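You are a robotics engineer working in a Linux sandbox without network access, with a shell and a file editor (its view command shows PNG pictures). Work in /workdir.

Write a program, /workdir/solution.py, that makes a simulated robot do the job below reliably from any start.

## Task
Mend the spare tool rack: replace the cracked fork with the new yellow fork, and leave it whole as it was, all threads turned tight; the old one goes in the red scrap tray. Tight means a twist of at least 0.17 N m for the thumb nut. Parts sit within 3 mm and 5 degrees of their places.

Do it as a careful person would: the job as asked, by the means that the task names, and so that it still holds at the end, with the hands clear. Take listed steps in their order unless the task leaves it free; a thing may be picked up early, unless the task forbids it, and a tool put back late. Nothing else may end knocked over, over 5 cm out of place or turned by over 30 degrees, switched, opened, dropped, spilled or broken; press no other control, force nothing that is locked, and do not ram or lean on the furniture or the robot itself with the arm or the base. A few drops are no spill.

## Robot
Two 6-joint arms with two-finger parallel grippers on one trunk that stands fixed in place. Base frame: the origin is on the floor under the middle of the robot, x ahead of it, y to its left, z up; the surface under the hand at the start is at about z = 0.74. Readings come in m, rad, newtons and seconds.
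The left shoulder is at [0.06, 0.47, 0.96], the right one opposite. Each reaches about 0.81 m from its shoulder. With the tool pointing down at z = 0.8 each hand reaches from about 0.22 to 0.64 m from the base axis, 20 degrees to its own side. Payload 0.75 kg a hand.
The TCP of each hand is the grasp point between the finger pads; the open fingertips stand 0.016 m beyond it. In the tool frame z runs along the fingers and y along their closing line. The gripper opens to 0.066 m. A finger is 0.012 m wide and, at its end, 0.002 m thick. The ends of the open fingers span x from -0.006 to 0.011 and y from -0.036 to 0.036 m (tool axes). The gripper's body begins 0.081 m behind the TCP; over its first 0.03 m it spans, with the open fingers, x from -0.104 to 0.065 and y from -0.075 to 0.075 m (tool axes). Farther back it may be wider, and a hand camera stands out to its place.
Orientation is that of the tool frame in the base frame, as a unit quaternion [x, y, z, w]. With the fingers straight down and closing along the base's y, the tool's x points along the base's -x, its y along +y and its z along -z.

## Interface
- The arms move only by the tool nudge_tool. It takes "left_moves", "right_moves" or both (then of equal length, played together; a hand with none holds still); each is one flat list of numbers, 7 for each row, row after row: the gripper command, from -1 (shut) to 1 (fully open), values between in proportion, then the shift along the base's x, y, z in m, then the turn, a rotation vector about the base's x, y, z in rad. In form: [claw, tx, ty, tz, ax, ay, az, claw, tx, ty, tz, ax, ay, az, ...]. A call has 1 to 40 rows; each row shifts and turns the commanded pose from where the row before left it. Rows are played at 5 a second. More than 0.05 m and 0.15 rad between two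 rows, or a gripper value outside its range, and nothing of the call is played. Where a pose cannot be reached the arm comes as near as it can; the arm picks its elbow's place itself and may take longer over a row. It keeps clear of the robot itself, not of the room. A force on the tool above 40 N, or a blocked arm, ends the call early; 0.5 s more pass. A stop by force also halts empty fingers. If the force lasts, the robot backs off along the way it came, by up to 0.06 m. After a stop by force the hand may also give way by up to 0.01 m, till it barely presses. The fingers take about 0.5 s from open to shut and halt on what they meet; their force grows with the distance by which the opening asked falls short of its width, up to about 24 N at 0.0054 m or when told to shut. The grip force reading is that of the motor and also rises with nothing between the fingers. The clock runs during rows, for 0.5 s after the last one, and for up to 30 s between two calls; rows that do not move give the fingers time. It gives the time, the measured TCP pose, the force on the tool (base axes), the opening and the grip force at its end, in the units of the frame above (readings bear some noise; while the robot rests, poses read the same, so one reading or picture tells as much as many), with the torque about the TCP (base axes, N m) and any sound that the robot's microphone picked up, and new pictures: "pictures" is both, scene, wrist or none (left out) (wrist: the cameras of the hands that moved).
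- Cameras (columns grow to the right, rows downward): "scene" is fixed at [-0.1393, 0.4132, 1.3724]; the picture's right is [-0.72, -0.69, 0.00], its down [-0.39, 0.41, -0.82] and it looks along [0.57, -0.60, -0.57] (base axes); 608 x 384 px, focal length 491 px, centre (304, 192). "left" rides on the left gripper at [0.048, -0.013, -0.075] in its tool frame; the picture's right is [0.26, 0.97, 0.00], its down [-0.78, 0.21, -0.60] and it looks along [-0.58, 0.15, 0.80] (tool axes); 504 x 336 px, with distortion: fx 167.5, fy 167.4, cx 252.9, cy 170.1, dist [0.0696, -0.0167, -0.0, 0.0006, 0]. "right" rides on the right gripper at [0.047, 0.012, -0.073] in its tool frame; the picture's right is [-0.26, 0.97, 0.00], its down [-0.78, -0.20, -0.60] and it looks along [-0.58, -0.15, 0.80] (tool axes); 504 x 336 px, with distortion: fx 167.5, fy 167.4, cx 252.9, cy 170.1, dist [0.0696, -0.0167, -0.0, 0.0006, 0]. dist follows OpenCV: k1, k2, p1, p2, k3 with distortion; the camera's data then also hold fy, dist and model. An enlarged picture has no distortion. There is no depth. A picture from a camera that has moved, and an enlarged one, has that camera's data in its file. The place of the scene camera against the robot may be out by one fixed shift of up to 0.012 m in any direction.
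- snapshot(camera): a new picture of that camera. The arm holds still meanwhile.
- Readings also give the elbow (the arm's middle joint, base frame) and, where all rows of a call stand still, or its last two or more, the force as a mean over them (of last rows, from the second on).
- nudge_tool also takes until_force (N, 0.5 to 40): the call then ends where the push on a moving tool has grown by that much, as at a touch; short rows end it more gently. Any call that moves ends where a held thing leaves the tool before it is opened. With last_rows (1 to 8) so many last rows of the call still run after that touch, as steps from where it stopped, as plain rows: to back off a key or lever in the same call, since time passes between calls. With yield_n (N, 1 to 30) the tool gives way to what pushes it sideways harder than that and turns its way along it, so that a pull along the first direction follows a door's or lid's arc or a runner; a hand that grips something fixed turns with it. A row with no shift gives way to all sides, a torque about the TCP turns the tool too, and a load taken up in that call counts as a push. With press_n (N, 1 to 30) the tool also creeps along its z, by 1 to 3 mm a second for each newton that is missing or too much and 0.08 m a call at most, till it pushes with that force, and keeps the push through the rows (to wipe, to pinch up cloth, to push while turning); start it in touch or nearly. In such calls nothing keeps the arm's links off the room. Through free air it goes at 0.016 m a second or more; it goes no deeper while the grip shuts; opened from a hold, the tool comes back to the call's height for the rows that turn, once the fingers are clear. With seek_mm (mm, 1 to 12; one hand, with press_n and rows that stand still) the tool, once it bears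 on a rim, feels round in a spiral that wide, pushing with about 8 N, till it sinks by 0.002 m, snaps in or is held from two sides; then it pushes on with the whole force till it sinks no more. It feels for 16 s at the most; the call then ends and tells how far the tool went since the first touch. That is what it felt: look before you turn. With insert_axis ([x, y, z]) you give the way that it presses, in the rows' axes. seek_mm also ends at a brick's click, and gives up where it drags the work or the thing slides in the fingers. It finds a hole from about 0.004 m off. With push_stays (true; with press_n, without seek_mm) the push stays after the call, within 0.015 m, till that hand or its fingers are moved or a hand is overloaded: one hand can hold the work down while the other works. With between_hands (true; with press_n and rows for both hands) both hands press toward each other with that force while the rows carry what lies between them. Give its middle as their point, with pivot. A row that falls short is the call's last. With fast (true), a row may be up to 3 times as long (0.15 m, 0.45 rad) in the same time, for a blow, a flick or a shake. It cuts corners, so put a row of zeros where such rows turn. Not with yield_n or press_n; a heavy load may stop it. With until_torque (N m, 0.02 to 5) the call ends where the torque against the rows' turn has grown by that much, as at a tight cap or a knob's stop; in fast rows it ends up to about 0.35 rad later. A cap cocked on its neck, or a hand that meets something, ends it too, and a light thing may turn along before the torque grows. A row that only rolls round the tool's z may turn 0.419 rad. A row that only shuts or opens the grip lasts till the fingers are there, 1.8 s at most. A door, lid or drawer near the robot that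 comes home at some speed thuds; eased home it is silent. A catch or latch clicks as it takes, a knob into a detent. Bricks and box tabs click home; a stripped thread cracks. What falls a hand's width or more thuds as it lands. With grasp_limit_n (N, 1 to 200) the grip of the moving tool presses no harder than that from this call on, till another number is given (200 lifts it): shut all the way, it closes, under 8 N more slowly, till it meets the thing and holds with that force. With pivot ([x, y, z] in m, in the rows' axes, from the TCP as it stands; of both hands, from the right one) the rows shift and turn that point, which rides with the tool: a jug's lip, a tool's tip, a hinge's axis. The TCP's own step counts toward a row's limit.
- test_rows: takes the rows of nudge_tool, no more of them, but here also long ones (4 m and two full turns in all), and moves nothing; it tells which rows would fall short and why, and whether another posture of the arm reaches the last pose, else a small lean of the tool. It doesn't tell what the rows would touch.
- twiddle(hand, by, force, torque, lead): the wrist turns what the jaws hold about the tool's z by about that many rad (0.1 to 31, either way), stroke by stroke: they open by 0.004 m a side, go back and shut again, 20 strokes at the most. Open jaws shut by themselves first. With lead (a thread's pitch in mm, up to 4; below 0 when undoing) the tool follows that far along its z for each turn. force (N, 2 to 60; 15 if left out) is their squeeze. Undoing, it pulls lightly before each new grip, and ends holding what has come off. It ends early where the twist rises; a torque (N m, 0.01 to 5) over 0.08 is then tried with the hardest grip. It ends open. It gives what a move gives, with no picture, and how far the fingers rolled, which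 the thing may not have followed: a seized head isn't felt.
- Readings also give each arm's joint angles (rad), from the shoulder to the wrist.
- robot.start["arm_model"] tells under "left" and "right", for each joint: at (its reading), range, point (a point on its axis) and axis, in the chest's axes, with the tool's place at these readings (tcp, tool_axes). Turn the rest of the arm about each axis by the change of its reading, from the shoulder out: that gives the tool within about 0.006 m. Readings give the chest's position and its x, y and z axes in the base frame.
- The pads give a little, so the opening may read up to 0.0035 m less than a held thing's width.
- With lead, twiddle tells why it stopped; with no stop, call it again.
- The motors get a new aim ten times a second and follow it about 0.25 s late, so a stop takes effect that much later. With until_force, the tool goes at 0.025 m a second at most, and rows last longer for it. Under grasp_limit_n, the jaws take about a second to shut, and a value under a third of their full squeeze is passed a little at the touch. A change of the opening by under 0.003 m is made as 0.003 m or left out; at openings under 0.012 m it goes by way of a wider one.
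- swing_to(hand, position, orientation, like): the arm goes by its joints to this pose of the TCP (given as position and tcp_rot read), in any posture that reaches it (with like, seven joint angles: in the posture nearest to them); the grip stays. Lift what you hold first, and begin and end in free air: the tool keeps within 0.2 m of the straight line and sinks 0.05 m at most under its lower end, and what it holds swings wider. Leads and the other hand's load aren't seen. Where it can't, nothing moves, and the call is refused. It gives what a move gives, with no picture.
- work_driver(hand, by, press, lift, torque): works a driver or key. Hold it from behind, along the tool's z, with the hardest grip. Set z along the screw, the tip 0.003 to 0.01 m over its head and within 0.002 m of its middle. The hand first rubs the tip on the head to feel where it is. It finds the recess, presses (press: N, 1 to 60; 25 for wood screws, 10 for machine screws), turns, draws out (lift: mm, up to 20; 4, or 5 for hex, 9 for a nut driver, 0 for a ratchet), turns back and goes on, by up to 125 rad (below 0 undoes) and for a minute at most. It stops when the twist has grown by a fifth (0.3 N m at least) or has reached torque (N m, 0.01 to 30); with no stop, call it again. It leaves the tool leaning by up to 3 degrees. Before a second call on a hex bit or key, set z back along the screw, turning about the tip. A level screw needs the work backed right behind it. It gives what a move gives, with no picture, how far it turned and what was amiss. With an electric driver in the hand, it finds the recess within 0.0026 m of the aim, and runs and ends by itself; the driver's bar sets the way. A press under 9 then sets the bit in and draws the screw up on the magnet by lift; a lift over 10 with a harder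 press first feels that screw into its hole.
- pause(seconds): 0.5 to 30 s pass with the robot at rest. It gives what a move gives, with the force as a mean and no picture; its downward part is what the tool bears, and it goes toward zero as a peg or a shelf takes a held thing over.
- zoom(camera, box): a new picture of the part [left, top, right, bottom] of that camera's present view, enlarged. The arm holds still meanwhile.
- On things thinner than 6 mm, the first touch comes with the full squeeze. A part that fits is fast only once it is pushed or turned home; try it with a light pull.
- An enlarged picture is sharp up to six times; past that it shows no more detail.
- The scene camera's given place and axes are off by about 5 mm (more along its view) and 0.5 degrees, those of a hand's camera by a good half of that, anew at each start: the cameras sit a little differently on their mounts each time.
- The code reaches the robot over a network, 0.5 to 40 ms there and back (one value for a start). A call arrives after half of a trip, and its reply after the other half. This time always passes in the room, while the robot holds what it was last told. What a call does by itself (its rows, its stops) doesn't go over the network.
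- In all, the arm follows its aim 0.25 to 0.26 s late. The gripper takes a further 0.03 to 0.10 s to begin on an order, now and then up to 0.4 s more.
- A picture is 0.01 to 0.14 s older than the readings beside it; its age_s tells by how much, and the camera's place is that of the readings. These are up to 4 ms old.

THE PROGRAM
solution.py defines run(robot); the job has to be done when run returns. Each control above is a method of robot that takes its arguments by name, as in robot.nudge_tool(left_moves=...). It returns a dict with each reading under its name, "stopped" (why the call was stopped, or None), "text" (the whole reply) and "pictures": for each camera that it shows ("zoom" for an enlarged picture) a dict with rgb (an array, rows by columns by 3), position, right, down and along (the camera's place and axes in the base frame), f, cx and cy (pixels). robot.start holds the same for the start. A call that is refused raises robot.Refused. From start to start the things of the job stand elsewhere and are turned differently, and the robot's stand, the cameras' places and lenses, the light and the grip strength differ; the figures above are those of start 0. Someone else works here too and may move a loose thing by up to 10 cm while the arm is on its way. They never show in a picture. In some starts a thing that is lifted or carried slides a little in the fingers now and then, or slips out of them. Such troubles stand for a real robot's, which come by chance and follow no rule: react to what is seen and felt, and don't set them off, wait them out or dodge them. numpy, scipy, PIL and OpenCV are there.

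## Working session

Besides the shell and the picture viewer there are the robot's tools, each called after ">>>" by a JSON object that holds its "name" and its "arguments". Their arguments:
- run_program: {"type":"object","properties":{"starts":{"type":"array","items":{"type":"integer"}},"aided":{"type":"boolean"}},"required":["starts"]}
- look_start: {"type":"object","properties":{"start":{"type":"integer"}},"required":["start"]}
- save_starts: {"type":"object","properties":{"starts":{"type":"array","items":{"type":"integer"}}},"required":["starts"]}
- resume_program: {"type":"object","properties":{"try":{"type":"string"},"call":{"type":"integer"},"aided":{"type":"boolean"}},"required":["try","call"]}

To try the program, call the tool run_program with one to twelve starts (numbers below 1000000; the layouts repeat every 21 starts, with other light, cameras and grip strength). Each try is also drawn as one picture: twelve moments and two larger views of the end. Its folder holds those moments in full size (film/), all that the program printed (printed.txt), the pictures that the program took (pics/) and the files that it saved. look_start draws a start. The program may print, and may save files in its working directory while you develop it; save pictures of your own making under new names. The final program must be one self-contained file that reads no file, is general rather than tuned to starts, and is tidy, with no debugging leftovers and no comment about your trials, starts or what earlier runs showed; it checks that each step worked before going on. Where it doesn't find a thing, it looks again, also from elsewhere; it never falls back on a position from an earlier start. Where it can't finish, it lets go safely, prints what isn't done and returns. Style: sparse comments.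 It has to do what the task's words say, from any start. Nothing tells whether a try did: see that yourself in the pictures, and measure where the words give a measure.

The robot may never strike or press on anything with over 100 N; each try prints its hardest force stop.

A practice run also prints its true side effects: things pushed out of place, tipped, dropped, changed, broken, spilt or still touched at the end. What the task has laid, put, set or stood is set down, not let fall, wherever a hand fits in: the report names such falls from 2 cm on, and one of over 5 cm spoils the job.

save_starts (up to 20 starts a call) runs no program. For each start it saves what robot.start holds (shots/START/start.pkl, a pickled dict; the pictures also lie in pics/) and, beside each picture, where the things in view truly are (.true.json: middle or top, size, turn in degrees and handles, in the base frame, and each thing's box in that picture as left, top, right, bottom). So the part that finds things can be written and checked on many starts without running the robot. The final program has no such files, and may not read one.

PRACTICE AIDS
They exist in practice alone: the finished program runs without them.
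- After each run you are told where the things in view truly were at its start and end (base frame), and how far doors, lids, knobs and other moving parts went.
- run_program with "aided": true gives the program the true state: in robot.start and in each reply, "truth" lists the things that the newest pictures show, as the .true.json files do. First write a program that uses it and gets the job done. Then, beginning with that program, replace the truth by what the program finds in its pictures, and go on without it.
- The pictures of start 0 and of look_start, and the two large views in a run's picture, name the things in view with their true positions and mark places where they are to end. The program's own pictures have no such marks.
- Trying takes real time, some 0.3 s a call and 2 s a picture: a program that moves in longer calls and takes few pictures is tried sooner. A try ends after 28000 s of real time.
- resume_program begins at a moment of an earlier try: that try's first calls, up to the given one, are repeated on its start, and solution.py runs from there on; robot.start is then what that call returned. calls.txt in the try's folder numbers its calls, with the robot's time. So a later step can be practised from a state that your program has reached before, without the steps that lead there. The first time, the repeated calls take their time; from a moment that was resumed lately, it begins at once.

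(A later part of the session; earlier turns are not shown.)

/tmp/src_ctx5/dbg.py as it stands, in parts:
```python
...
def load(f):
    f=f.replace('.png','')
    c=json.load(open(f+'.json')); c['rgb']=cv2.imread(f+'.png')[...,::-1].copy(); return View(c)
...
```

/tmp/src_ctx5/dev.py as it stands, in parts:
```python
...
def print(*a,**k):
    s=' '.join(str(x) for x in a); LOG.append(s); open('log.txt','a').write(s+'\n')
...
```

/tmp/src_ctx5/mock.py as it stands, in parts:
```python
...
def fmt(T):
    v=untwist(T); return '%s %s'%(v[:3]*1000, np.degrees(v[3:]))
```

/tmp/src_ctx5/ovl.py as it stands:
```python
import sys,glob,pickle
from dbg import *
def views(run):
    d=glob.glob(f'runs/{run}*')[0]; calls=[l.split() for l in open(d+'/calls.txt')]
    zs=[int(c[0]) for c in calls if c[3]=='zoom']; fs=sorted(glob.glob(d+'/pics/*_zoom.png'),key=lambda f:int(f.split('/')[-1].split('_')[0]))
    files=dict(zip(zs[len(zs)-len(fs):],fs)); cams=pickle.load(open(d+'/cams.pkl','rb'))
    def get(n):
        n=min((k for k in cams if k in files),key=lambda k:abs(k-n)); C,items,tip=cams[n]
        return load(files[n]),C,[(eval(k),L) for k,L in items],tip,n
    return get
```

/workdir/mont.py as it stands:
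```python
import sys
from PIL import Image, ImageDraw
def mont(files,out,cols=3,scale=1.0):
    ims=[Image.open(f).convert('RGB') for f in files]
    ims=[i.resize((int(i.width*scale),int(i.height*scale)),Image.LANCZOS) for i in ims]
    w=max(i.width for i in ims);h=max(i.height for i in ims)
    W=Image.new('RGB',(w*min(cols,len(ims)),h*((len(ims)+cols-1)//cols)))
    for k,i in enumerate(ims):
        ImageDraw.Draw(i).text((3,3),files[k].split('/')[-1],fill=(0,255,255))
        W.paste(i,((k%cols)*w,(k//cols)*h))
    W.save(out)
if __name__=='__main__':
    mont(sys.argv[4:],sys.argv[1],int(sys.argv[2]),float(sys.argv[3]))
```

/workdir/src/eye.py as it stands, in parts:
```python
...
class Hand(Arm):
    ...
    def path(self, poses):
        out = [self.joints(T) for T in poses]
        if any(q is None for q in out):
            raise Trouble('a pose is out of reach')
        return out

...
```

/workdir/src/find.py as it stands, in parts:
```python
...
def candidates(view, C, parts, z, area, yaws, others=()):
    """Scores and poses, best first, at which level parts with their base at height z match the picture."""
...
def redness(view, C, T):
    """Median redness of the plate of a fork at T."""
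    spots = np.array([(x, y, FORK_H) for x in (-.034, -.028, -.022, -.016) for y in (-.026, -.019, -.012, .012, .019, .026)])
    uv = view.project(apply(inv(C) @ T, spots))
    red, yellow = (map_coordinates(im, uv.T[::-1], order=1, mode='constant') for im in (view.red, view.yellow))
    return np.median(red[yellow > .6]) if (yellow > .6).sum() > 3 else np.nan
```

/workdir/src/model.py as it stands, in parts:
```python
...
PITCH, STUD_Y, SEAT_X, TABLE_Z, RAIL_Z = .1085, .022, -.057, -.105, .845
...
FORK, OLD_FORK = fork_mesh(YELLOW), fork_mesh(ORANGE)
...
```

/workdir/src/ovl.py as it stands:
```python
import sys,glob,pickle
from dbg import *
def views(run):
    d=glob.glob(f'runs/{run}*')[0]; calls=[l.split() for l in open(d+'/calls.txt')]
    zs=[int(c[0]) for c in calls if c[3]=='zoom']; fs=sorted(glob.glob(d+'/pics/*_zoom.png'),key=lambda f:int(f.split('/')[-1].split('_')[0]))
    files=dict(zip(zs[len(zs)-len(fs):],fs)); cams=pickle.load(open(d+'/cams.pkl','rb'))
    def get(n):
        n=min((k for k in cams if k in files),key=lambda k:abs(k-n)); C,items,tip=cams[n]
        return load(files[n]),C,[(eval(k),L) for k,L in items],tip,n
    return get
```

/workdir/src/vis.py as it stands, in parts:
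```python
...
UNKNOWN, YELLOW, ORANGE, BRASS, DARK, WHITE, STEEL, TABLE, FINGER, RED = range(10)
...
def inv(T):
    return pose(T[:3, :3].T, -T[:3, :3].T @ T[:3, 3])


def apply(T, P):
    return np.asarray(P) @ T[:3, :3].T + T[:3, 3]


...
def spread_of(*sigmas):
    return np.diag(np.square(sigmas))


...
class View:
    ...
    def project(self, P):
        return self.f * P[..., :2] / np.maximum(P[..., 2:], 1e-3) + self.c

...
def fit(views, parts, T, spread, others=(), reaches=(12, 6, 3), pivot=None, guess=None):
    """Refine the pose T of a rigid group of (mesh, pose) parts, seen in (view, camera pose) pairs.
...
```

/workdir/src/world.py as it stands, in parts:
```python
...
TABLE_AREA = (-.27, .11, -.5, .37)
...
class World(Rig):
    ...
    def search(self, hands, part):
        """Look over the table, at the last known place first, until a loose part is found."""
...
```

View /workdir/pics/a.png

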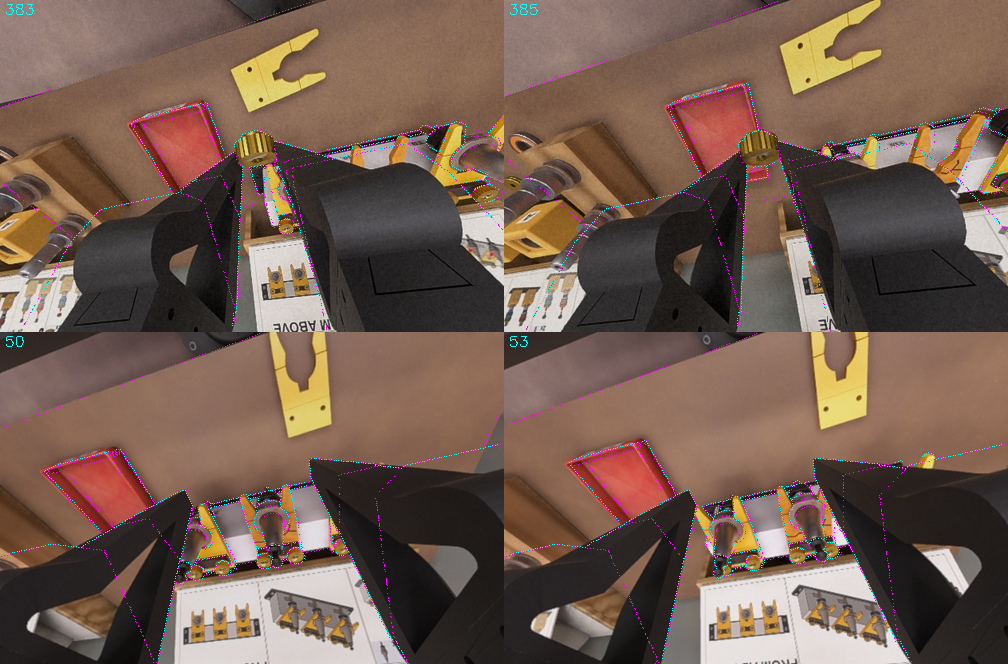

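```bash
cd /workdir && cat > /tmp/t5.py <<'E'
import sys; sys.path.insert(0,'src')
from ovl import *
from job import *
from mock import fmt
import pickle,glob
for run,calls in (('033_start102',(40,383,385,387)),('033_start108',(50,53,57,61,64))):
    get=views(run)
    cks=sorted(glob.glob(f'runs/{run}/ck_*'))
    if cks: print(pickle.load(open(cks[0],'rb'))[1][0]['orange'])
    for call in calls:
        v,C,items,tip,n=get(call)
        items=[(m,L) for m,L in items if not (m.look==YELLOW and L[2,3]<-.05)]
        hid=[i for i in items if i[0].look!=TABLE]
        for score,T in candidates(v,C,[(FORK,np.eye(4))],TABLE_Z,TABLE_AREA,np.radians(np.arange(0,360,5)),hid)[:1]:
            G,share,_=fit([(v,C)],[(FORK,np.eye(4))],T,spread_of(.008,.008,.002,.01,.01,.08),items,(10,6,3))
            uv=v.project(apply(inv(C)@G,[(-.02,0.02,.009)]))[0].astype(int)
            print(run,n,'%.2f %.2f'%(score,share),fmt(G),'red %.3f'%redness(v,C,G), v.rgb[np.clip(uv[1],0,v.h-1),np.clip(uv[0],0,v.w-1)], '%.2f'%v.yellow[np.clip(uv[1],0,v.h-1),np.clip(uv[0],0,v.w-1)])
E
OMP_NUM_THREADS=1 python3 /tmp/t5.py
```

```text
{'left': np.float32(0.39579368), 'right': np.float32(0.41910586)}
033_start102 40 0.76 0.71 [-136.7   44.9 -105. ] [  -0.     0.  -130.6] red 0.182 [246 211  88] 0.72
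033_start102 383 0.38 0.63 [-178.8 -135.  -104.8] [  0.    0.  -81.7] red 0.155 [222 206 115] 0.51
033_start102 385 0.40 0.63 [-178.5 -134.7 -104.8] [  0.    0.  -81.9] red 0.143 [220 202 106] 0.56
033_start102 387 0.18 0.00 [-240.  -477.5 -105. ] [ -0.  -0. -90.] red nan [116  87  66] 0.34
033_start108 50 0.32 0.92 [-150.    80.5 -104.7] [-0.   0.   3.6] red 0.185 [223 192  91] 0.64
033_start108 53 0.26 0.42 [-192.5   77.1 -104.7] [   0.     0.  -178.2] red 0.151 [235 204 101] 0.61
033_start108 57 0.36 0.70 [-150.    82.9 -104.8] [-0.   0.   4.2] red 0.247 [242 197  93] 0.66
033_start108 61 0.18 0.35 [-205.    76.3 -104.8] [   0.    -0.  -178.2] red nan [230 209 110] 0.56
033_start108 64 0.18 0.00 [-245. -470. -105.] [  -0.    0. -175.] red nan [115  83  67] 0.31
```

```bash
cd /workdir && cat runs/033_start111/calls.txt; ls runs/033_start111/pics; python3 mont.py pics/a.png 3 0.7 runs/033_start111/pics/*zoom.png
```

```text
1 2.0 s swing_to
2 3.3 s swing_to
3 4.7 s swing_to
4 4.7 s zoom
5 4.8 s zoom
6 8.0 s swing_to
7 8.0 s zoom
8 10.8 s swing_to
9 10.8 s zoom
10 13.9 s swing_to
11 13.9 s zoom
12 16.8 s swing_to
13 16.8 s zoom
000_left.json
000_left.png
000_right.json
000_right.png
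000_scene.json
000_scene.png
004_zoom.json
004_zoom.png
005_zoom.json
005_zoom.png
008_zoom.json
008_zoom.png
010_zoom.json
010_zoom.png
013_zoom.json
013_zoom.png
015_zoom.json
015_zoom.png
```

View /workdir/pics/a.png

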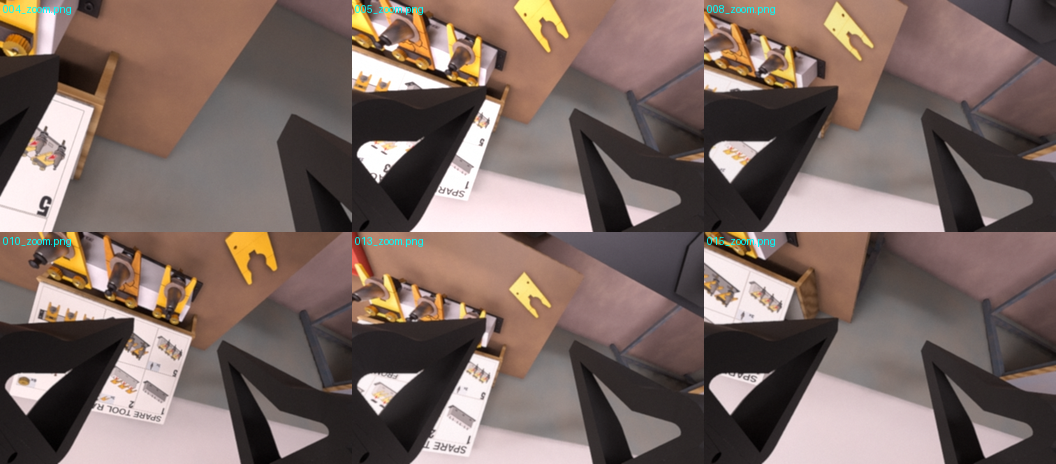

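```bash
cd /workdir && awk '/=== tighten/{n++} n==2' runs/033_start104/log.txt | grep -v "^ *File\|\^\|spot" | cut -c1-190 | head -50
```

```text
=== tighten_thumb call 687 t 1488
    measure 690 thumb nut 1.00 [ 1.3 -0.8  0.2] [ 0.  0. -0.]
    measure 693 thumb nut 1.00 [-0.4  0.2 -0.2] [ 0.  0. -0.]
    measure 700 thumb nut 0.98 [ 0.  -0.  -0.2] [ 0.  0. -0.]
709  1522 down      [0.7 0.4 0.2] [ 0.2 -0.3 -0.1] w33.8 | [-183.7   -3.8  -98.1] [  0.    0.  -60.2] | ['[-181.   -5.  -98.] yaw -108 tilt 0']
712  1525 lift      [-0.7  1.8 11.7] [0.2 0.2 0. ] w20.9
    measure 713 thumb nut 0.96 [-0.3  0.  -0.2] [ 0. -0. -0.]
713  1525 held      [-0.9  0.6 11.7] [ 0.1  0.2 -0. ] w20.9 | [-184.6   -2.9  -86.7] [  0.    0.2 -60.3] | ['[-182.   -4.  -86.] yaw -108 tilt 0']
left hand: stopped in row 6 (left hand): the held thing left the tool; the commanded pose is now the measured one
the thumb nut is not where it should be
    measure 722 thumb nut 0.42 [-1.9  1.6  0.4] [0.  0.  0.1]
    measure 726 thumb nut 0.39 [ 0.  -0.6 -0.2] [-0. -0. -0.]
    measure 733 thumb nut 0.43 [-0.1 -0.3 -0.1] [-0. -0.  0.]
737  1554 down      [ 0.5 -1.  -0.6] [-0.3 -0.1 -0.4] w33.8 | [-203.5   -1.1  -98. ] [ 0.  0. -0.] | ['[-197.   -5.  -95.] yaw -149 tilt 90']
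    measure 745 thumb nut 0.38 [-5.8  0.2  0.1] [0. 0. 0.]
the thumb nut is not where it should be
    measure 752 thumb nut 0.57 [-2.1  0.1  0.7] [-0. -0.  0.]
    measure 756 thumb nut 0.66 [-0.8  0.3 -1.4] [-0. -0. -0.]
    measure 760 thumb nut 0.85 [-0.2  0.1 -0.5] [-0.  -0.  -0.1]
769  1598 down      [-1.5 -0.  -0.8] [0.2 0.4 0.3] w33.8 | [-212.    -4.7  -99.8] [-0.  -0.  -0.2] | ['[-202.   -6.  -95.] yaw 179 tilt 90']
774  1604 lift      [-0.1  0.5 10.9] [ 0.   0.  -0.3] w19.4
    measure 775 thumb nut 0.75 [ 1.7 -0.2 -0.6] [ 0.   1.2 -0. ]
775  1604 held      [-2.5 -0.4 11.4] [-0.1  0.2 -0.3] w19.4 | [-212.8   -5.6  -89. ] [-0.1  1.5 -0.5] | ['[-202.   -7.  -83.] yaw 179 tilt 90']
    look 779 0.71 [ 0.3 -0.  -0. ] [ 0.  -0.1 -0.1]
    look 781 0.69 [ 0.  -0.3  0.2] [-0.1 -0.  -0.1]
    measure 782 thumb nut 0.81 [ 0. -0. -0.] [-0.  0. -0.]
790  1632 over      [-0.1 -0.2 -0.2] [ 0.1  0.2 -0. ] w19.4 | [ -0.1 -22.2  38.8] [  0.3  -0.1 162. ] | ['[ -5. -21.  45.] yaw -19 tilt 90']
794  1636 probe     [ 1.  -0.9 -7.3] [-0.3 -0.4 -0.1] w19.4 | [  1.  -22.9  31.7] [ -0.6   0.4 161.9] | ['[ -4. -22.  38.] yaw -18 tilt 90']
796  1639 turned    [-0.4 -2.1  5.5] [-0.6 -0.2 -0.4] w19.4
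    look 802 0.78 [-0.   0.   0.2] [-0.1 -0.1 -0.1]
    look 805 0.73 [ 0.1 -0.6  0.3] [-0.1  0.  -0.1]
    measure 806 thumb nut 0.07 [-0.  0. -0.] [-0. -0. -0.]
the thumb nut is not where it should be
    look 809 0.80 [ 0.  -0.9  0.1] [-0.1 -0.  -0.1]
    measure 810 thumb nut 0.05 [-0. -0. -0.] [-0. -0.  0.]
    measure 811 thumb nut 0.01 [-0. -0. -0.] [ 0. -0.  0.]
    measure 812 thumb nut 0.05 [ 0. -0.  0.] [ 0.  0. -0.]
Traceback (most recent call last):
<run_path>.Lost: the thumb nut is not where it should be

During handling of the above exception, another exception occurred:

Traceback (most recent call last):
```

```bash
cd /workdir && cat > logsum.py <<'E'
import sys,glob,re
for d in sorted(glob.glob(f'runs/{sys.argv[1]}*')):
    try: L=open(d+'/log.txt').read().split('\n')
    except OSError: continue
    steps=[(m.group(1),int(m.group(2))) for l in L if (m:=re.match(r'=== (\w+) call (\d+)',l))]
    end=[l for l in L if l.startswith(('DONE','FAILED'))]
    n=int(end[0].split()[-2]) if end else 0
    short=lambda s:''.join(w[:3] for w in s.split('_'))
    print(d[5:],' '.join(f'{short(a)}:{(steps[i+1][1] if i+1<len(steps) else n)-b}' for i,(a,b) in enumerate(steps)),end[0][:70] if end else '')
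    call=0
    for l in L:
        m=re.match(r' *(\d+) +\d+ ',l)
        if m: call=m.group(1)
        elif l and not re.match(r'( |===|DONE|FAILED|Traceback|During|<run)',l) or 'SOUND' in l: print('     ',call,re.sub(r' \(the readings.*|; the commanded.*|stopped in | \(\w+ hand\)','',l)[:100])
E
python3 logsum.py 033 | cut -c1-330
```

```text
033_start100 stanew:42 pulhol:11 offhol:2 hanoverig:20 holasi:2 disthu:104 disthu:144 discla:33 discra:47 mounew:53 moucla:54 tigthu:153 tigthu:179 brihol:26 hanhol:25 seahol:31 dis:2 DONE [] 970 2056.7
      320 left hand: row 27: the held thing left the tool
033_start101 stanew:37 pulhol:16 offhol:2 hanovelef:22 holasi:3 disthu:65 disthu:116 discla:41 discra:42 mounew:48 moucla:53 tigthu:559 tigthu:342 brihol:29 hanhol:28 seahol:80 dis:2 DONE [] 1535 2735.8
      261 right hand: row 4: the held thing left the tool
      263 the thumb nut is not where it should be
      1478 right hand: row 4: the force on the tool passed its limit at 40 N
      1481 right hand: row 4: the force on the tool passed its limit at 40 N
      1483 right hand: row 6: the force on the tool passed its limit at 40 N
033_start102 stanew:161 pulhol:15 offhol:2 hanovelef:19 holasi:3 disthu:186 parthu:44 brihol:26 hanhol:27 seahol:74 FAILED Gone('the new fork is not to be seen') ['the cracked fork is no
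      151 the fingers do not get hold of the new fork
      434    SOUND 466 ['heard: thud']
      434 right hand: row 25: the held thing left the tool
      434 the thumb nut is not where it should be
      546 right hand: row 4: the force on the tool passed its limit at 40 N
033_start103 stanew:0 pulhol:11 offhol:2 hanoverig:17 holasi:3 disthu:92 disthu:137 discla:37 discra:54 mounew:68 moucla:78 tigthu:160 tigthu:191 brihol:28 hanhol:30 seahol:73 dis:60 DONE [] 1088 2255.8
      127 left hand: row 4: the held thing left the tool
      129 the thumb nut is not where it should be
      236 left hand: row 4: the held thing left the tool
      236 the thumb nut is not where it should be
      980 left hand: row 5: the force on the tool passed its limit at 40 N
      984 left hand: row 1: the force on the tool passed its limit at 40 N
      986 left hand: row 6: the force on the tool passed its limit at 40 N
033_start104 stanew:37 pulhol:14 offhol:2 hanoverig:18 holasi:3 disthu:91 disthu:116 discla:46 discra:40 mounew:57 moucla:64 tigthu:145 tigthu:182 brihol:26 hanhol:30 seahol:58 FAILED Gone('the thumb nut is not to be seen') ['the cracked fork is n
      713 left hand: row 6: the held thing left the tool
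      713 the thumb nut is not where it should be
      737 the thumb nut is not where it should be
      796 the thumb nut is not where it should be
      946 left hand: row 4: the force on the tool passed its limit at 40 N
033_start105 stanew:39 pulhol:17 offhol:2 hanovelef:17 holasi:3 disthu:168 disthu:161 discla:46 discra:237 mounew:50 moucla:56 tigthu:221 tigthu:334 brihol:24 hanhol:26 seahol:45 dis:2 DONE [] 1490 2844.3
      223 right hand: row 5: the held thing left the tool
      223 the thumb nut is not where it should be
      618 right hand: row 1: the held thing left the tool
      618 the fingers do not get hold of the cracked fork
033_start106 stanew:0 pulhol:15 offhol:2 hanoverig:23 holasi:3 disthu:76 disthu:184 discla:45 discra:45 mounew:254 moucla:55 tigthu:282 tigthu:193 brihol:26 hanhol:29 seahol:48 dis:45 DONE [] 1368 2582.7
      273 left hand: row 17: the force on the tool passed its limit at 40 N
      300 left hand: row 4: the held thing left the tool
      302 the thumb nut is not where it should be
      538 the fingers do not get hold of the new fork
033_start107 stanew:0 pulhol:12 offhol:2 hanoverig:17 holasi:3 disthu:110 disthu:98 discla:40 discra:41 mounew:50 moucla:54 tigthu:228 tigthu:218 brihol:28 hanhol:26 seahol:31 dis:50 DONE [] 1067 2158.3
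      152 left hand: row 4: the held thing left the tool
      154 the thumb nut is not where it should be
      269 left hand: row 3: the force on the tool passed its limit at 40 N
      616 left hand: row 4: the force on the tool passed its limit at 40 N
      1006 left hand: row 4: the force on the tool passed its limit at 40 N
033_start108  FAILED Gone('the new fork is not to be seen') ['the cracked fork is no
033_start109 stanew:55 pulhol:14 offhol:2 hanovelef:19 holasi:3 disthu:151 disthu:99 discla:149 discra:53 mounew:53 moucla:64 tigthu:271 tigthu:303 brihol:28 hanhol:24 seahol:97 dis:2 DONE [] 1440 2724.8
      0 the new fork is not where it should be
      217 right hand: row 4: the held thing left the tool
      219 the thumb nut is not where it should be
      1363 right hand: row 3: the arm was blocked (hand on something outside)
      1365 right hand: row 5: the arm was blocked (hand on something outside)
      1367 right hand: row 5: the arm was blocked (hand on something outside)
033_start110 stanew:0 pulhol:12 offhol:2 hanoverig:17 holasi:3 disthu:86 disthu:95 discla:37 discra:46 mounew:53 moucla:120 tigthu:216 tigthu:188 brihol:26 hanhol:29 seahol:53 dis:107 DONE [] 1136 2253.9
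      996 left hand: row 5: the force on the tool passed its limit at 40 N
      998 left hand: row 3: the force on the tool passed its limit at 40 N
      1046 left hand: row 1: the force on the tool passed its limit at 40 N
033_start111  FAILED Trouble('the left camera does not find the rack with its cracke
```

```bash
cd /workdir && cat > twists.py <<'E'
import sys,glob,re
for d in sorted(glob.glob(f'runs/{sys.argv[1]}*')):
    try: L=open(d+'/log.txt').read().split('\n')
    except OSError: continue
    out=[];cur=None;on=False
    for l in L:
        if l.startswith('==='):
            if out: print(d[5:],' '.join(out))
            out=[];cur=None;on='tighten' in l
        m=re.search(r'twist (-?[\d.]+)',l)
        if m: cur=max(cur or -9,float(m.group(1)))
        m=re.search(r" true .*yaw (-?\d+) tilt",l)
        if on and m and cur is not None: out.append('%.2f@%s'%(cur,m.group(1))); cur=None
E
python3 twists.py 033 | cut -c1-300
```

```text
033_start100 0.10@170 0.12@122 0.05@73 0.17@20 0.39@6 0.36@5 0.40@5
033_start100 0.07@-146 0.13@162 0.04@106 0.11@59 0.41@48 0.38@46 0.40@45
033_start101 0.01@-88 -0.01@-133 -0.01@-178 0.22@168 0.24@165 0.28@164 0.27@163 0.25@162 0.22@162 0.30@161 0.24@160 0.32@160 0.22@160 0.26@159 0.27@158 0.24@158 0.24@157 0.21@157 0.26@156 0.28@156 0.24@155 0.29@155 0.25@154 0.31@154 0.30@153 0.26@153
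033_start101 0.14@32 0.39@21 0.33@21 0.32@20
033_start103 0.06@111 0.10@60 0.10@3 0.09@-44 0.34@-86 0.43@-92 0.48@-93
033_start103 0.05@-5 0.12@-50 0.06@-95 0.23@-138 0.41@-148 0.46@-148 0.41@-149
033_start104 0.21@-71 0.41@-82 0.35@-82 0.35@-83
033_start105 0.00@159 0.23@116 0.37@107 0.36@106 0.39@104
033_start105 0.04@158 0.06@109 0.04@59 0.05@2 0.02@-44 0.14@-88 0.40@-99 0.38@-100 0.39@-102
033_start106 0.07@-57 0.05@-107 0.04@-165 0.05@148 0.05@104 0.04@58 0.06@14 0.06@-31 0.42@-53 0.39@-54 0.40@-56
033_start106 0.07@29 0.06@-35 0.05@-80 0.09@-125 0.39@-147 0.36@-150 0.38@-151
033_start107 -0.02@-30 0.11@-77 0.09@-122 0.15@-167 0.11@148 0.39@119 0.52@115 0.31@114
033_start107 0.08@-61 0.08@-121 0.07@-168 0.06@148 0.07@102 0.07@57 0.07@13 0.07@-33 0.40@-54 0.40@-58 0.38@-58
033_start109 0.03@69 0.08@16 0.32@5 0.41@1 0.42@1
033_start109 0.07@139 0.01@94 0.06@49 0.06@4 0.03@-41 0.05@-86 0.38@-126 0.46@-128 0.35@-129
033_start110 0.09@115 0.06@50 0.06@4 0.07@-41 0.43@-63 0.41@-64 0.38@-64
033_start110 0.10@-90 0.09@-135 0.10@-179 0.47@154 0.47@153 0.39@152
```

```bash
cd /workdir && seg(){ awk -v a="$2" '$0~"=== "a{f=1;print;next} /^===/{f=0} f' runs/033_start$1/log.txt | grep -v "^    look\|^ *File" | cut -c1-175; }; seg 105 dismount_cracked | head -32; seg 106 mount_new | grep -v measure | head -24; seg 109 dismount_clamp | head -16
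```

```text
=== dismount_cracked call 495 t 1126
515  1160 down      [2.2 1.6 6.4] [ 0.5 -0.7  0.2] w66.0 | [-18.    0.    4.5] [0. 0. 0.] | ['[-18.  -1.   4.] yaw 1 tilt 0']
536  1189 down      [2.8 2.9 5.8] [ 0.3 -1.   0.5] w66.0 | [-18.    0.    4.5] [0. 0. 0.] | ['[-18.  -1.   5.] yaw 1 tilt 0']
557  1218 down      [2.7 3.3 6.1] [ 0.4 -1.1  0.5] w66.0 | [-18.    0.    4.5] [0. 0. 0.] | ['[-18.  -1.   5.] yaw 1 tilt 0']
576  1244 down      [2.7 3.7 6.4] [ 1.  -0.7  0.1] w66.0 | [-18.    0.    4.5] [0. 0. 0.] | ['[-18.  -1.   4.] yaw 1 tilt 0']
597  1273 down      [1.8 2.1 5.8] [ 0.2 -0.6  0.2] w66.0 | [-18.    0.    4.5] [0. 0. 0.] | ['[-18.  -1.   5.] yaw 1 tilt 0']
618  1302 down      [2.5 2.2 2.1] [ 0.6 -0.4  0.2] w66.0 | [-18.    0.    4.5] [0. 0. 0.] | ['[-18.   0.   4.] yaw 1 tilt 0']
right hand: stopped in row 1 (right hand): the held thing left the tool; the commanded pose is now the measured one
the fingers do not get hold of the cracked fork
655  1359 down      [ 2.9 -0.5  5.1] [ 0.3 -0.6  0.2] w65.5 | [-18.    0.    4.5] [0. 0. 0.] | ['[-18.   1.   6.] yaw -1 tilt 3']
676  1387 down      [-0.4  0.4  5.2] [ 0.  -0.1  0.4] w65.0 | [-18.    0.    4.5] [0. 0. 0.] | ['[-18.   1.   5.] yaw -1 tilt 0']
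697  1416 down      [0.1 0.3 3.1] [ 0.2 -0.1  0.4] w66.0 | [-18.    0.    4.5] [0. 0. 0.] | ['[-18.   1.   4.] yaw -2 tilt 0']
701  1421 lift      [-0.5  0.2 13.5] [ 0.1 -0.   0.4] w63.0
702  1423 lift      [-1.  -0.2 18.5] [-0.2 -0.   0.5] w63.0
703  1425 lift      [-0.9 -0.5 28.5] [-0.2  0.2 -0.2] w63.0
704  1427 lift      [-1.  -0.3 34.8] [-0.2  0.1  0.3] w63.0
    measure 705 cracked fork 0.97 [ 0.2  0.1 -1.2] [ 0.1  0.6 -0.2]
705  1427 held      [-0.8 -0.6 35.1] [-0.2  0.1  0.4] w63.0 | [-18.6  -0.8  38.5] [-0.1  0.7  0.2] | ['[-19.  -1.  40.] yaw 0 tilt 0']
    measure 711 scrap tray 1.00 [0.  1.9 6.4] [-0.1 -0.4  0.2]
    measure 713 cracked fork 0.90 [ 0.2 -0.   0.3] [ 0.1 -0.4  0. ]
726  1474 set True  [ 0.7  0.  -4.5] [-0.   0.2 -0. ] w63.0
    measure 730 cracked fork 0.94 [ 1.6 -0.5  0.9] [-0.   0.   0.4]
730  1479 lies      [ 0.4  0.4 44.9] [-0.2  0.2  0.2] w66.0 | [-116.5 -278.4  -97.6] [   0.    0. -180.] | ['[-114. -280.  -97.] yaw -179 tilt 0']
    measure 732 scrap tray 1.00 [0.3 0.1 0.2] [-0. -0. -0.]
=== mount_new call 436 t 993
456  1029 down      [ 2.1 -2.   4.8] [-0.3 -0.7 -0.2] w66.0 | [-98.6 221.2 -99.1] [  -0.2   -0.3 -126. ] | ['[-94. 218. -90.] yaw -126 tilt 19']
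471  1048 down      [ 3.9 -2.9  4.1] [-0.6 -0.8 -0.1] w66.0 | [-97.  220.  -99.1] [  -0.2   -0.3 -126.2] | ['[-91. 216. -88.] yaw -126 tilt 24']
489  1071 down      [ 2.8 -1.9  4.6] [-0.3 -0.4  0. ] w65.9 | [-93.5 217.9 -99.1] [  -0.2   -0.3 -125.1] | ['[-90. 215. -94.] yaw -125 tilt 11']
502  1087 down      [ 2.6 -1.2  4.9] [-0.6 -0.6  0. ] w65.7 | [-90.8 216.3 -99.4] [  -0.3   -0.3 -124.6] | ['[-87. 213. -98.] yaw -125 tilt 5']
521  1112 down      [ 3.5 -2.   4.2] [-0.5 -0.7 -0.3] w66.0 | [-87.8 214.2 -99.4] [  -0.3   -0.3 -124.8] | ['[-83. 210. -89.] yaw -125 tilt 21']
538  1134 down      [ 2.1 -2.8  4.4] [-0.7 -0.5 -0.2] w65.9 | [-86.2 213.2 -99. ] [  -0.3   -0.3 -124.6] | ['[-82. 210. -93.] yaw -125 tilt 13']
the fingers do not get hold of the new fork
568  1197 down      [ 0.8 -0.1  0.5] [-0.1 -0.2 -0.1] w66.0 | [-83.6 210.9 -99.9] [  -0.3   -0.3 -124.3] | ['[ -82.  210. -101.] yaw -125 tilt 0']
571  1200 lift      [ 0.4 -0.2 11.8] [ 0.2 -0.   0.1] w63.2
572  1200 held      [-0.2  1.8 11.5] [0.1 0.1 0.1] w63.2 | [-83.  211.7 -88.4] [  -0.7   -0.3 -124.4] | ['[-82. 211. -89.] yaw -125 tilt 0']
592  1246 over      [ 1.8 -1.5  2.7] [-0.4 -0.2 -0.1] w63.2 | [-16.2  -1.5  39.2] [-0.4 -0.2 -0.1] | ['[-15.  -1.  40.] yaw 0 tilt 1']
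596  1251 probe     [ 3.4 -1.9 -5.2] [-0.4 -1.  -0.5] w63.2 | [-14.6  -1.8  31.1] [-0.4 -1.  -0.5] | ['[-14.  -2.  32.] yaw -1 tilt 2']
608  1267 over      [ 1.9 -1.2  3.6] [-0.3 -0.5 -0.3] w63.2 | [-16.   -1.1  40. ] [-0.3 -0.5 -0.3] | ['[-15.  -1.  41.] yaw 0 tilt 1']
612  1271 probe     [ 3.2 -1.8 -5.3] [-0.1 -0.8 -0.6] w63.2 | [-14.8  -1.7  31. ] [-0.1 -0.8 -0.6] | ['[-14.  -2.  32.] yaw -1 tilt 1']
622  1284 over      [ 0.4 -0.1  0.3] [ 0.  -0.1 -0.2] w63.2 | [-17.6  -0.1  36.8] [ 0.  -0.1 -0.2] | ['[-17.   0.  38.] yaw 0 tilt 1']
626  1288 probe     [ 2.5 -1.7 -5.5] [-0.  -0.6 -0.5] w63.2 | [-15.5  -1.6  30.9] [-0.  -0.6 -0.5] | ['[-15.  -1.  32.] yaw 0 tilt 1']
632  1294 over      [-0.4 -0.1  0.4] [-0.1  0.2 -0.1] w63.2 | [-18.4  -0.1  36.9] [-0.1  0.2 -0.1] | ['[-18.   0.  38.] yaw 0 tilt 1']
636  1298 probe     [ 0.2 -1.2 -6.1] [-0.2 -0.2  0.2] w63.2 | [-17.8  -1.2  30.4] [-0.2 -0.2  0.2] | ['[-17.  -1.  32.] yaw 0 tilt 1']
648  1313 over      [ 3.1 -0.9  3.4] [-0.4 -0.7  0.3] w63.2 | [-14.9  -1.   39.7] [-0.4 -0.7  0.3] | ['[-14.  -1.  41.] yaw 0 tilt 1']
652  1318 probe     [ 2.2 -1.9 -5.4] [-0.5 -0.7  0. ] w63.2 | [-15.8  -1.9  31. ] [-0.5 -0.7  0. ] | ['[-15.  -2.  32.] yaw 0 tilt 2']
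660  1327 over      [ 0.1 -0.4  1.3] [-0.2 -0.3 -0.1] w63.2 | [-17.9  -0.3  37.8] [-0.2 -0.3 -0.1] | ['[-17.   0.  39.] yaw 0 tilt 1']
664  1332 probe     [ 0.4 -1.3 -5.4] [-0.2 -0.1 -0. ] w63.2 | [-17.6  -1.3  31.1] [-0.2 -0.1 -0. ] | ['[-17.  -1.  32.] yaw 0 tilt 1']
672  1341 over      [-0.4 -0.5  0.4] [-0.3 -0.1  0.2] w63.2 | [-18.4  -0.6  36.9] [-0.3 -0.1  0.2] | ['[-17.   0.  38.] yaw 0 tilt 1']
=== dismount_clamp call 396 t 983
418  1020 down      [2.3 2.4 4.4] [ 0.3 -0.6  0.1] w65.8 | [ 0.  0. 13.] [0. 0. 0.] | ['[ 0.  0. 13.] yaw -180 tilt 0']
439  1049 down      [2.6 2.9 4.3] [ 0.3 -0.8  0.3] w66.0 | [ 0.  0. 13.] [0. 0. 0.] | ['[ 0.  0. 13.] yaw -180 tilt 0']
460  1079 down      [1.8 1.8 5.1] [ 0.5 -0.5  0.1] w66.0 | [ 0.  0. 13.] [0. 0. 0.] | ['[ 0.  0. 13.] yaw -180 tilt 0']
481  1109 down      [2.7 3.3 6.2] [ 0.9 -0.7 -0.2] w66.0 | [ 0.  0. 13.] [0. 0. 0.] | ['[ 0.  0. 13.] yaw -180 tilt 0']
502  1139 down      [3.3 4.5 4.4] [ 0.5 -0.9  0.6] w66.0 | [ 0.  0. 13.] [0. 0. 0.] | ['[ 0.  0. 13.] yaw -180 tilt 0']
524  1168 down      [ 0.  -1.  -2.3] [-0.1 -0.1  0.2] w66.0 | [ 0.  0. 13.] [0. 0. 0.] | ['[ 0.  0. 13.] yaw 179 tilt 0']
528  1173 lift      [ 0.1  0.7 16.5] [ 0.6 -0.2  0. ] w61.0
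529  1175 lift      [-0.9  0.4 25.9] [0.  0.2 0.1] w61.0
    measure 530 clamp strip 0.99 [0. 0. 0.] [ 0. -0. -0.]
530  1175 held      [-0.6  0.1 26.1] [0.1 0.2 0.2] w61.0 | [-0.6 -0.  39.1] [0.1 0.2 0.2] | ['[-1.  0. 39.] yaw 179 tilt 0']
    measure 535 clamp strip 0.99 [ 0.7 -0.1 -1.4] [ 0.2  3.8 -0.7]
540  1202 set True  [1.7 1.9 0.1] [ 0.8 -0.2 -0.6] w61.0
    measure 544 clamp strip 1.00 [-0.5  0.6  0. ] [ 0.   0.  -0.4]
544  1206 lies      [ 1.6 -0.3 32.5] [ 0.2 -0.7  0.2] w66.0 | [-183.7 -178.9 -101. ] [ 0.   0.  99.2] | ['[-183. -180. -101.] yaw -80 tilt 0']
```

```bash
cd /workdir && seg(){ awk -v a="$2" '$0~"=== "a{f=1;print;next} /^===/{f=0} f' runs/033_start$1/log.txt | grep -v "^    look\|^ *File" | sed 's/ (the readings.*//' | cut -c1-130; }; seg 101 seat_holder;  seg 109 seat_holder
```

```text
=== seat_holder_ call 1453 t 2611
    measure 1458 tool holder 0.72 [ 0.3 -0.3 -0. ] [ 0. -0.  0.]
1469  2636 push 0    [1.5 2.3 1.8] [ 0.2 -0.2  0.1] w12.1
1470  2637 push 0.0  [ 0.3 -0.6 -3. ] [-0.1  0.2  0.1] w12.1
1471  2639 push 1.5  [ 5.7 -2.4 -0.5] [ 0.   0.1 -0.6] w12.1
1472  2640 push 1.5  [ 1.  -1.4 -0.6] [-0.1  0.2 -0.4] w13.3
1473  2642 push 3.0  [ 0.6 -1.3 -0.6] [ 0.3  0.2 -0.6] w13.3
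1474  2643 push 4.5  [ 0.7 -1.4 -0.6] [ 0.2  0.2 -0.5] w12.9
1475  2644 push 6.0  [ 1.1 -1.2 -0.8] [ 0.1  0.3 -0.5] w13.3
1476  2646 push 6.0  [ 0.5 -1.  -0.9] [ 0.4  0.4 -0.6] w13.7
1477  2647 push 7.5  [ 0.  -1.2 -0.7] [ 0.4  0.4 -0.6] w13.7
1478  2648 push 9.0  [ 0.4 -1.3 -0.6] [ 0.5  0.4 -0.5] w13.3
right hand: stopped in row 4 (right hand): the force on the tool passed its limit at 40 N
1480  2650 push 10.5 [-0.2 -0.7 -0.9] [ 0.3  0.6 -0.7] w12.1
1481  2652 push 12.0 [ 4.4 -4.  -0.8] [ 0.4  0.6 -1.2] w12.9
right hand: stopped in row 4 (right hand): the force on the tool passed its limit at 40 N
1483  2654 push 12.0 [-2.9 -2.2 -0.9] [ 0.2  0.6 -1.1] w12.1
right hand: stopped in row 6 (right hand): the force on the tool passed its limit at 40 N
1485  2656 push 13.5 [ 16.5 -13.8  -2.9] [ 0.3  0.6 -2.8] w12.9
    measure 1491 tool holder 0.72 [ 6.3 -0.5  0. ] [ 0.  0. -0.]
1492  2665 true yaw 16.5 [0. 0. 0.] [0. 0. 0.] w40.2 | [-56.4  -0.5   4. ] [0. 0. 0.] | ['[-56.  -1.   4.] yaw -163 tilt 180']
    measure 1509 tool holder 0.61 [-7.5 -0.3 -0.2] [ 0.  -0.1  0. ]
1519  2710 push 0    [ 1.8 -0.1 -0.6] [-0.3  0.2  0.4] w11.3
1520  2711 push 0.0  [ 2.6 -1.6 -0. ] [-0.3  0.1  0.1] w11.3
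1521  2712 push 0.0  [ 0.8 -0.9 -1.1] [0.1 0.4 0.1] w11.7
1522  2714 push 1.5  [ 5.6 -3.6 -0. ] [ 0.3  0.1 -0.4] w11.7
1523  2715 push 1.5  [ 1.5 -2.3  0.3] [ 0.1  0.2 -0.2] w10.5
1524  2717 push 1.5  [ 0.1 -1.8  0.3] [ 0.2  0.2 -0.2] w10.9
1525  2718 push 3.0  [ 0.5 -1.3  0.2] [ 0.   0.3 -0.1] w11.3
    measure 1531 tool holder 0.68 [ 0.6 -0.4 -0. ] [0.1 0.  0. ]
1532  2727 true yaw -0.5 [0. 0. 0.] [0. 0. 0.] w39.4 | [-56.4  -0.4   4. ] [0. 0. 0.] | ['[-56.  -1.   4.] yaw -180 tilt 180']
=== seat_holder_ call 1341 t 2577
    measure 1345 tool holder 0.83 [-0.7  0.3  0. ] [-0.1 -0.  -0. ]
1354  2598 push 0    [ 1.9  0.7 -0.1] [ 0.3 -0.3  0. ] w11.6
1355  2600 push 0.0  [ 1.   2.2 -0.4] [0.3 0.2 0.6] w11.6
1356  2601 push 1.5  [ 2.7 -0.2 -0.7] [ 0.5  0.2 -0.2] w11.4
1357  2603 push 1.5  [ 0.4  0.  -0.7] [0.  0.  0.1] w12.0
1358  2604 push 3.0  [ 0.5 -0.2 -0.8] [ 0.3  0.  -0.1] w12.0
1359  2605 push 4.5  [ 0.7 -0.6 -1.1] [-0.1  0.2  0.1] w12.0
1360  2607 push 6.0  [ 0.7 -1.1 -0.9] [-0.   0.3 -0. ] w11.7
1361  2608 push 7.5  [ 0.4 -1.2 -0.9] [ 0.   0.4 -0.1] w12.0
1362  2609 push 9.0  [ 0.6 -1.4 -0.8] [ 0.2  0.5 -0.1] w11.8
1363  2611 push 10.5 [ 0.4 -1.8 -0.8] [ 0.1  0.2 -0.2] w11.6
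right hand: stopped in row 3 (right hand): the arm was blocked (hand on something outside); the commanded pose is now the measured
1365  2612 push 12.0 [-2.5  2.6  1.5] [ 0.6  0.3 -0.3] w11.6
right hand: stopped in row 5 (right hand): the arm was blocked (hand on something outside); the commanded pose is now the measured
1367  2614 push 13.5 [1.7 2.6 1.9] [ 1.   0.5 -0.7] w11.6
right hand: stopped in row 5 (right hand): the arm was blocked (hand on something outside); the commanded pose is now the measured
1369  2617 push 13.5 [0.4 3.9 3.5] [ 1.5  0.6 -0.9] w11.6
    measure 1375 tool holder 0.75 [1.9 0.3 0.1] [-0. -0. -0.]
1385  2640 push 0    [ 1.9  1.6 -2.2] [ 0.4  0.1 -0. ] w11.6
1386  2642 push 0.0  [ 1.2 -0.6 -2. ] [ 0.1  0.4 -0.2] w11.6
1387  2643 push 0.0  [2.4 3.7 3.4] [ 1.1 -0.3 -0.1] w11.6
1388  2645 push 0.0  [-1.2  2.8 -0.2] [0.1 0.2 0.3] w11.6
1389  2646 push 1.5  [0.7 1.3 1.2] [0.4 0.2 0.1] w11.3
1390  2648 push 3.0  [0.5 1.7 1. ] [ 0.9  0.3 -0.5] w12.0
1391  2649 push 4.5  [0.8 0.9 0.5] [0.2 0.2 0.1] w12.0
1392  2651 push 6.0  [ 4.1 -0.2  0.5] [ 0.6  0.3 -0.6] w12.1
1393  2652 push 6.0  [17.4 -8.8 -0. ] [ 0.1 -0.2 -1.5] w11.7
    measure 1399 tool holder 0.79 [1.1 0.3 0.2] [-0.1 -0.   0. ]
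1400  2660 true yaw 12.5 [0. 0. 0.] [0. 0. 0.] w39.6 | [-56.    0.3   4. ] [0. 0. 0.] | ['[-56.   1.   4.] yaw -167 tilt 180']
    measure 1417 tool holder 0.64 [-3.8  0.7 -0. ] [-0.  0.  0.]
1425  2700 push 0    [2.  2.7 0.2] [ 0.1 -0.1 -0.1] w12.0
1426  2701 push 0.0  [2.4 0.9 1.2] [ 0.1 -0.1 -0.2] w12.0
1427  2703 push 0.0  [ 0.4 -0.1  0.2] [-0.1  0.  -0.1] w12.0
1428  2704 push 1.5  [ 4.7 -0.3  1.2] [ 0.3  0.1 -0.6] w12.6
1429  2705 push 1.5  [ 0.  -0.3  1. ] [-0.4  0.1 -0.1] w12.3
1430  2707 push 3.0  [ 0.2 -0.4  1.1] [ 0.2  0.1 -0.3] w12.7
    measure 1436 tool holder 0.74 [0.7 0.4 0.2] [-0.1  0.   0. ]
1437  2715 true yaw -0.5 [0. 0. 0.] [0. 0. 0.] w40.0 | [-56.3   0.4   4. ] [0. 0. 0.] | ['[-56.   1.   4.] yaw 179 tilt 180']
```

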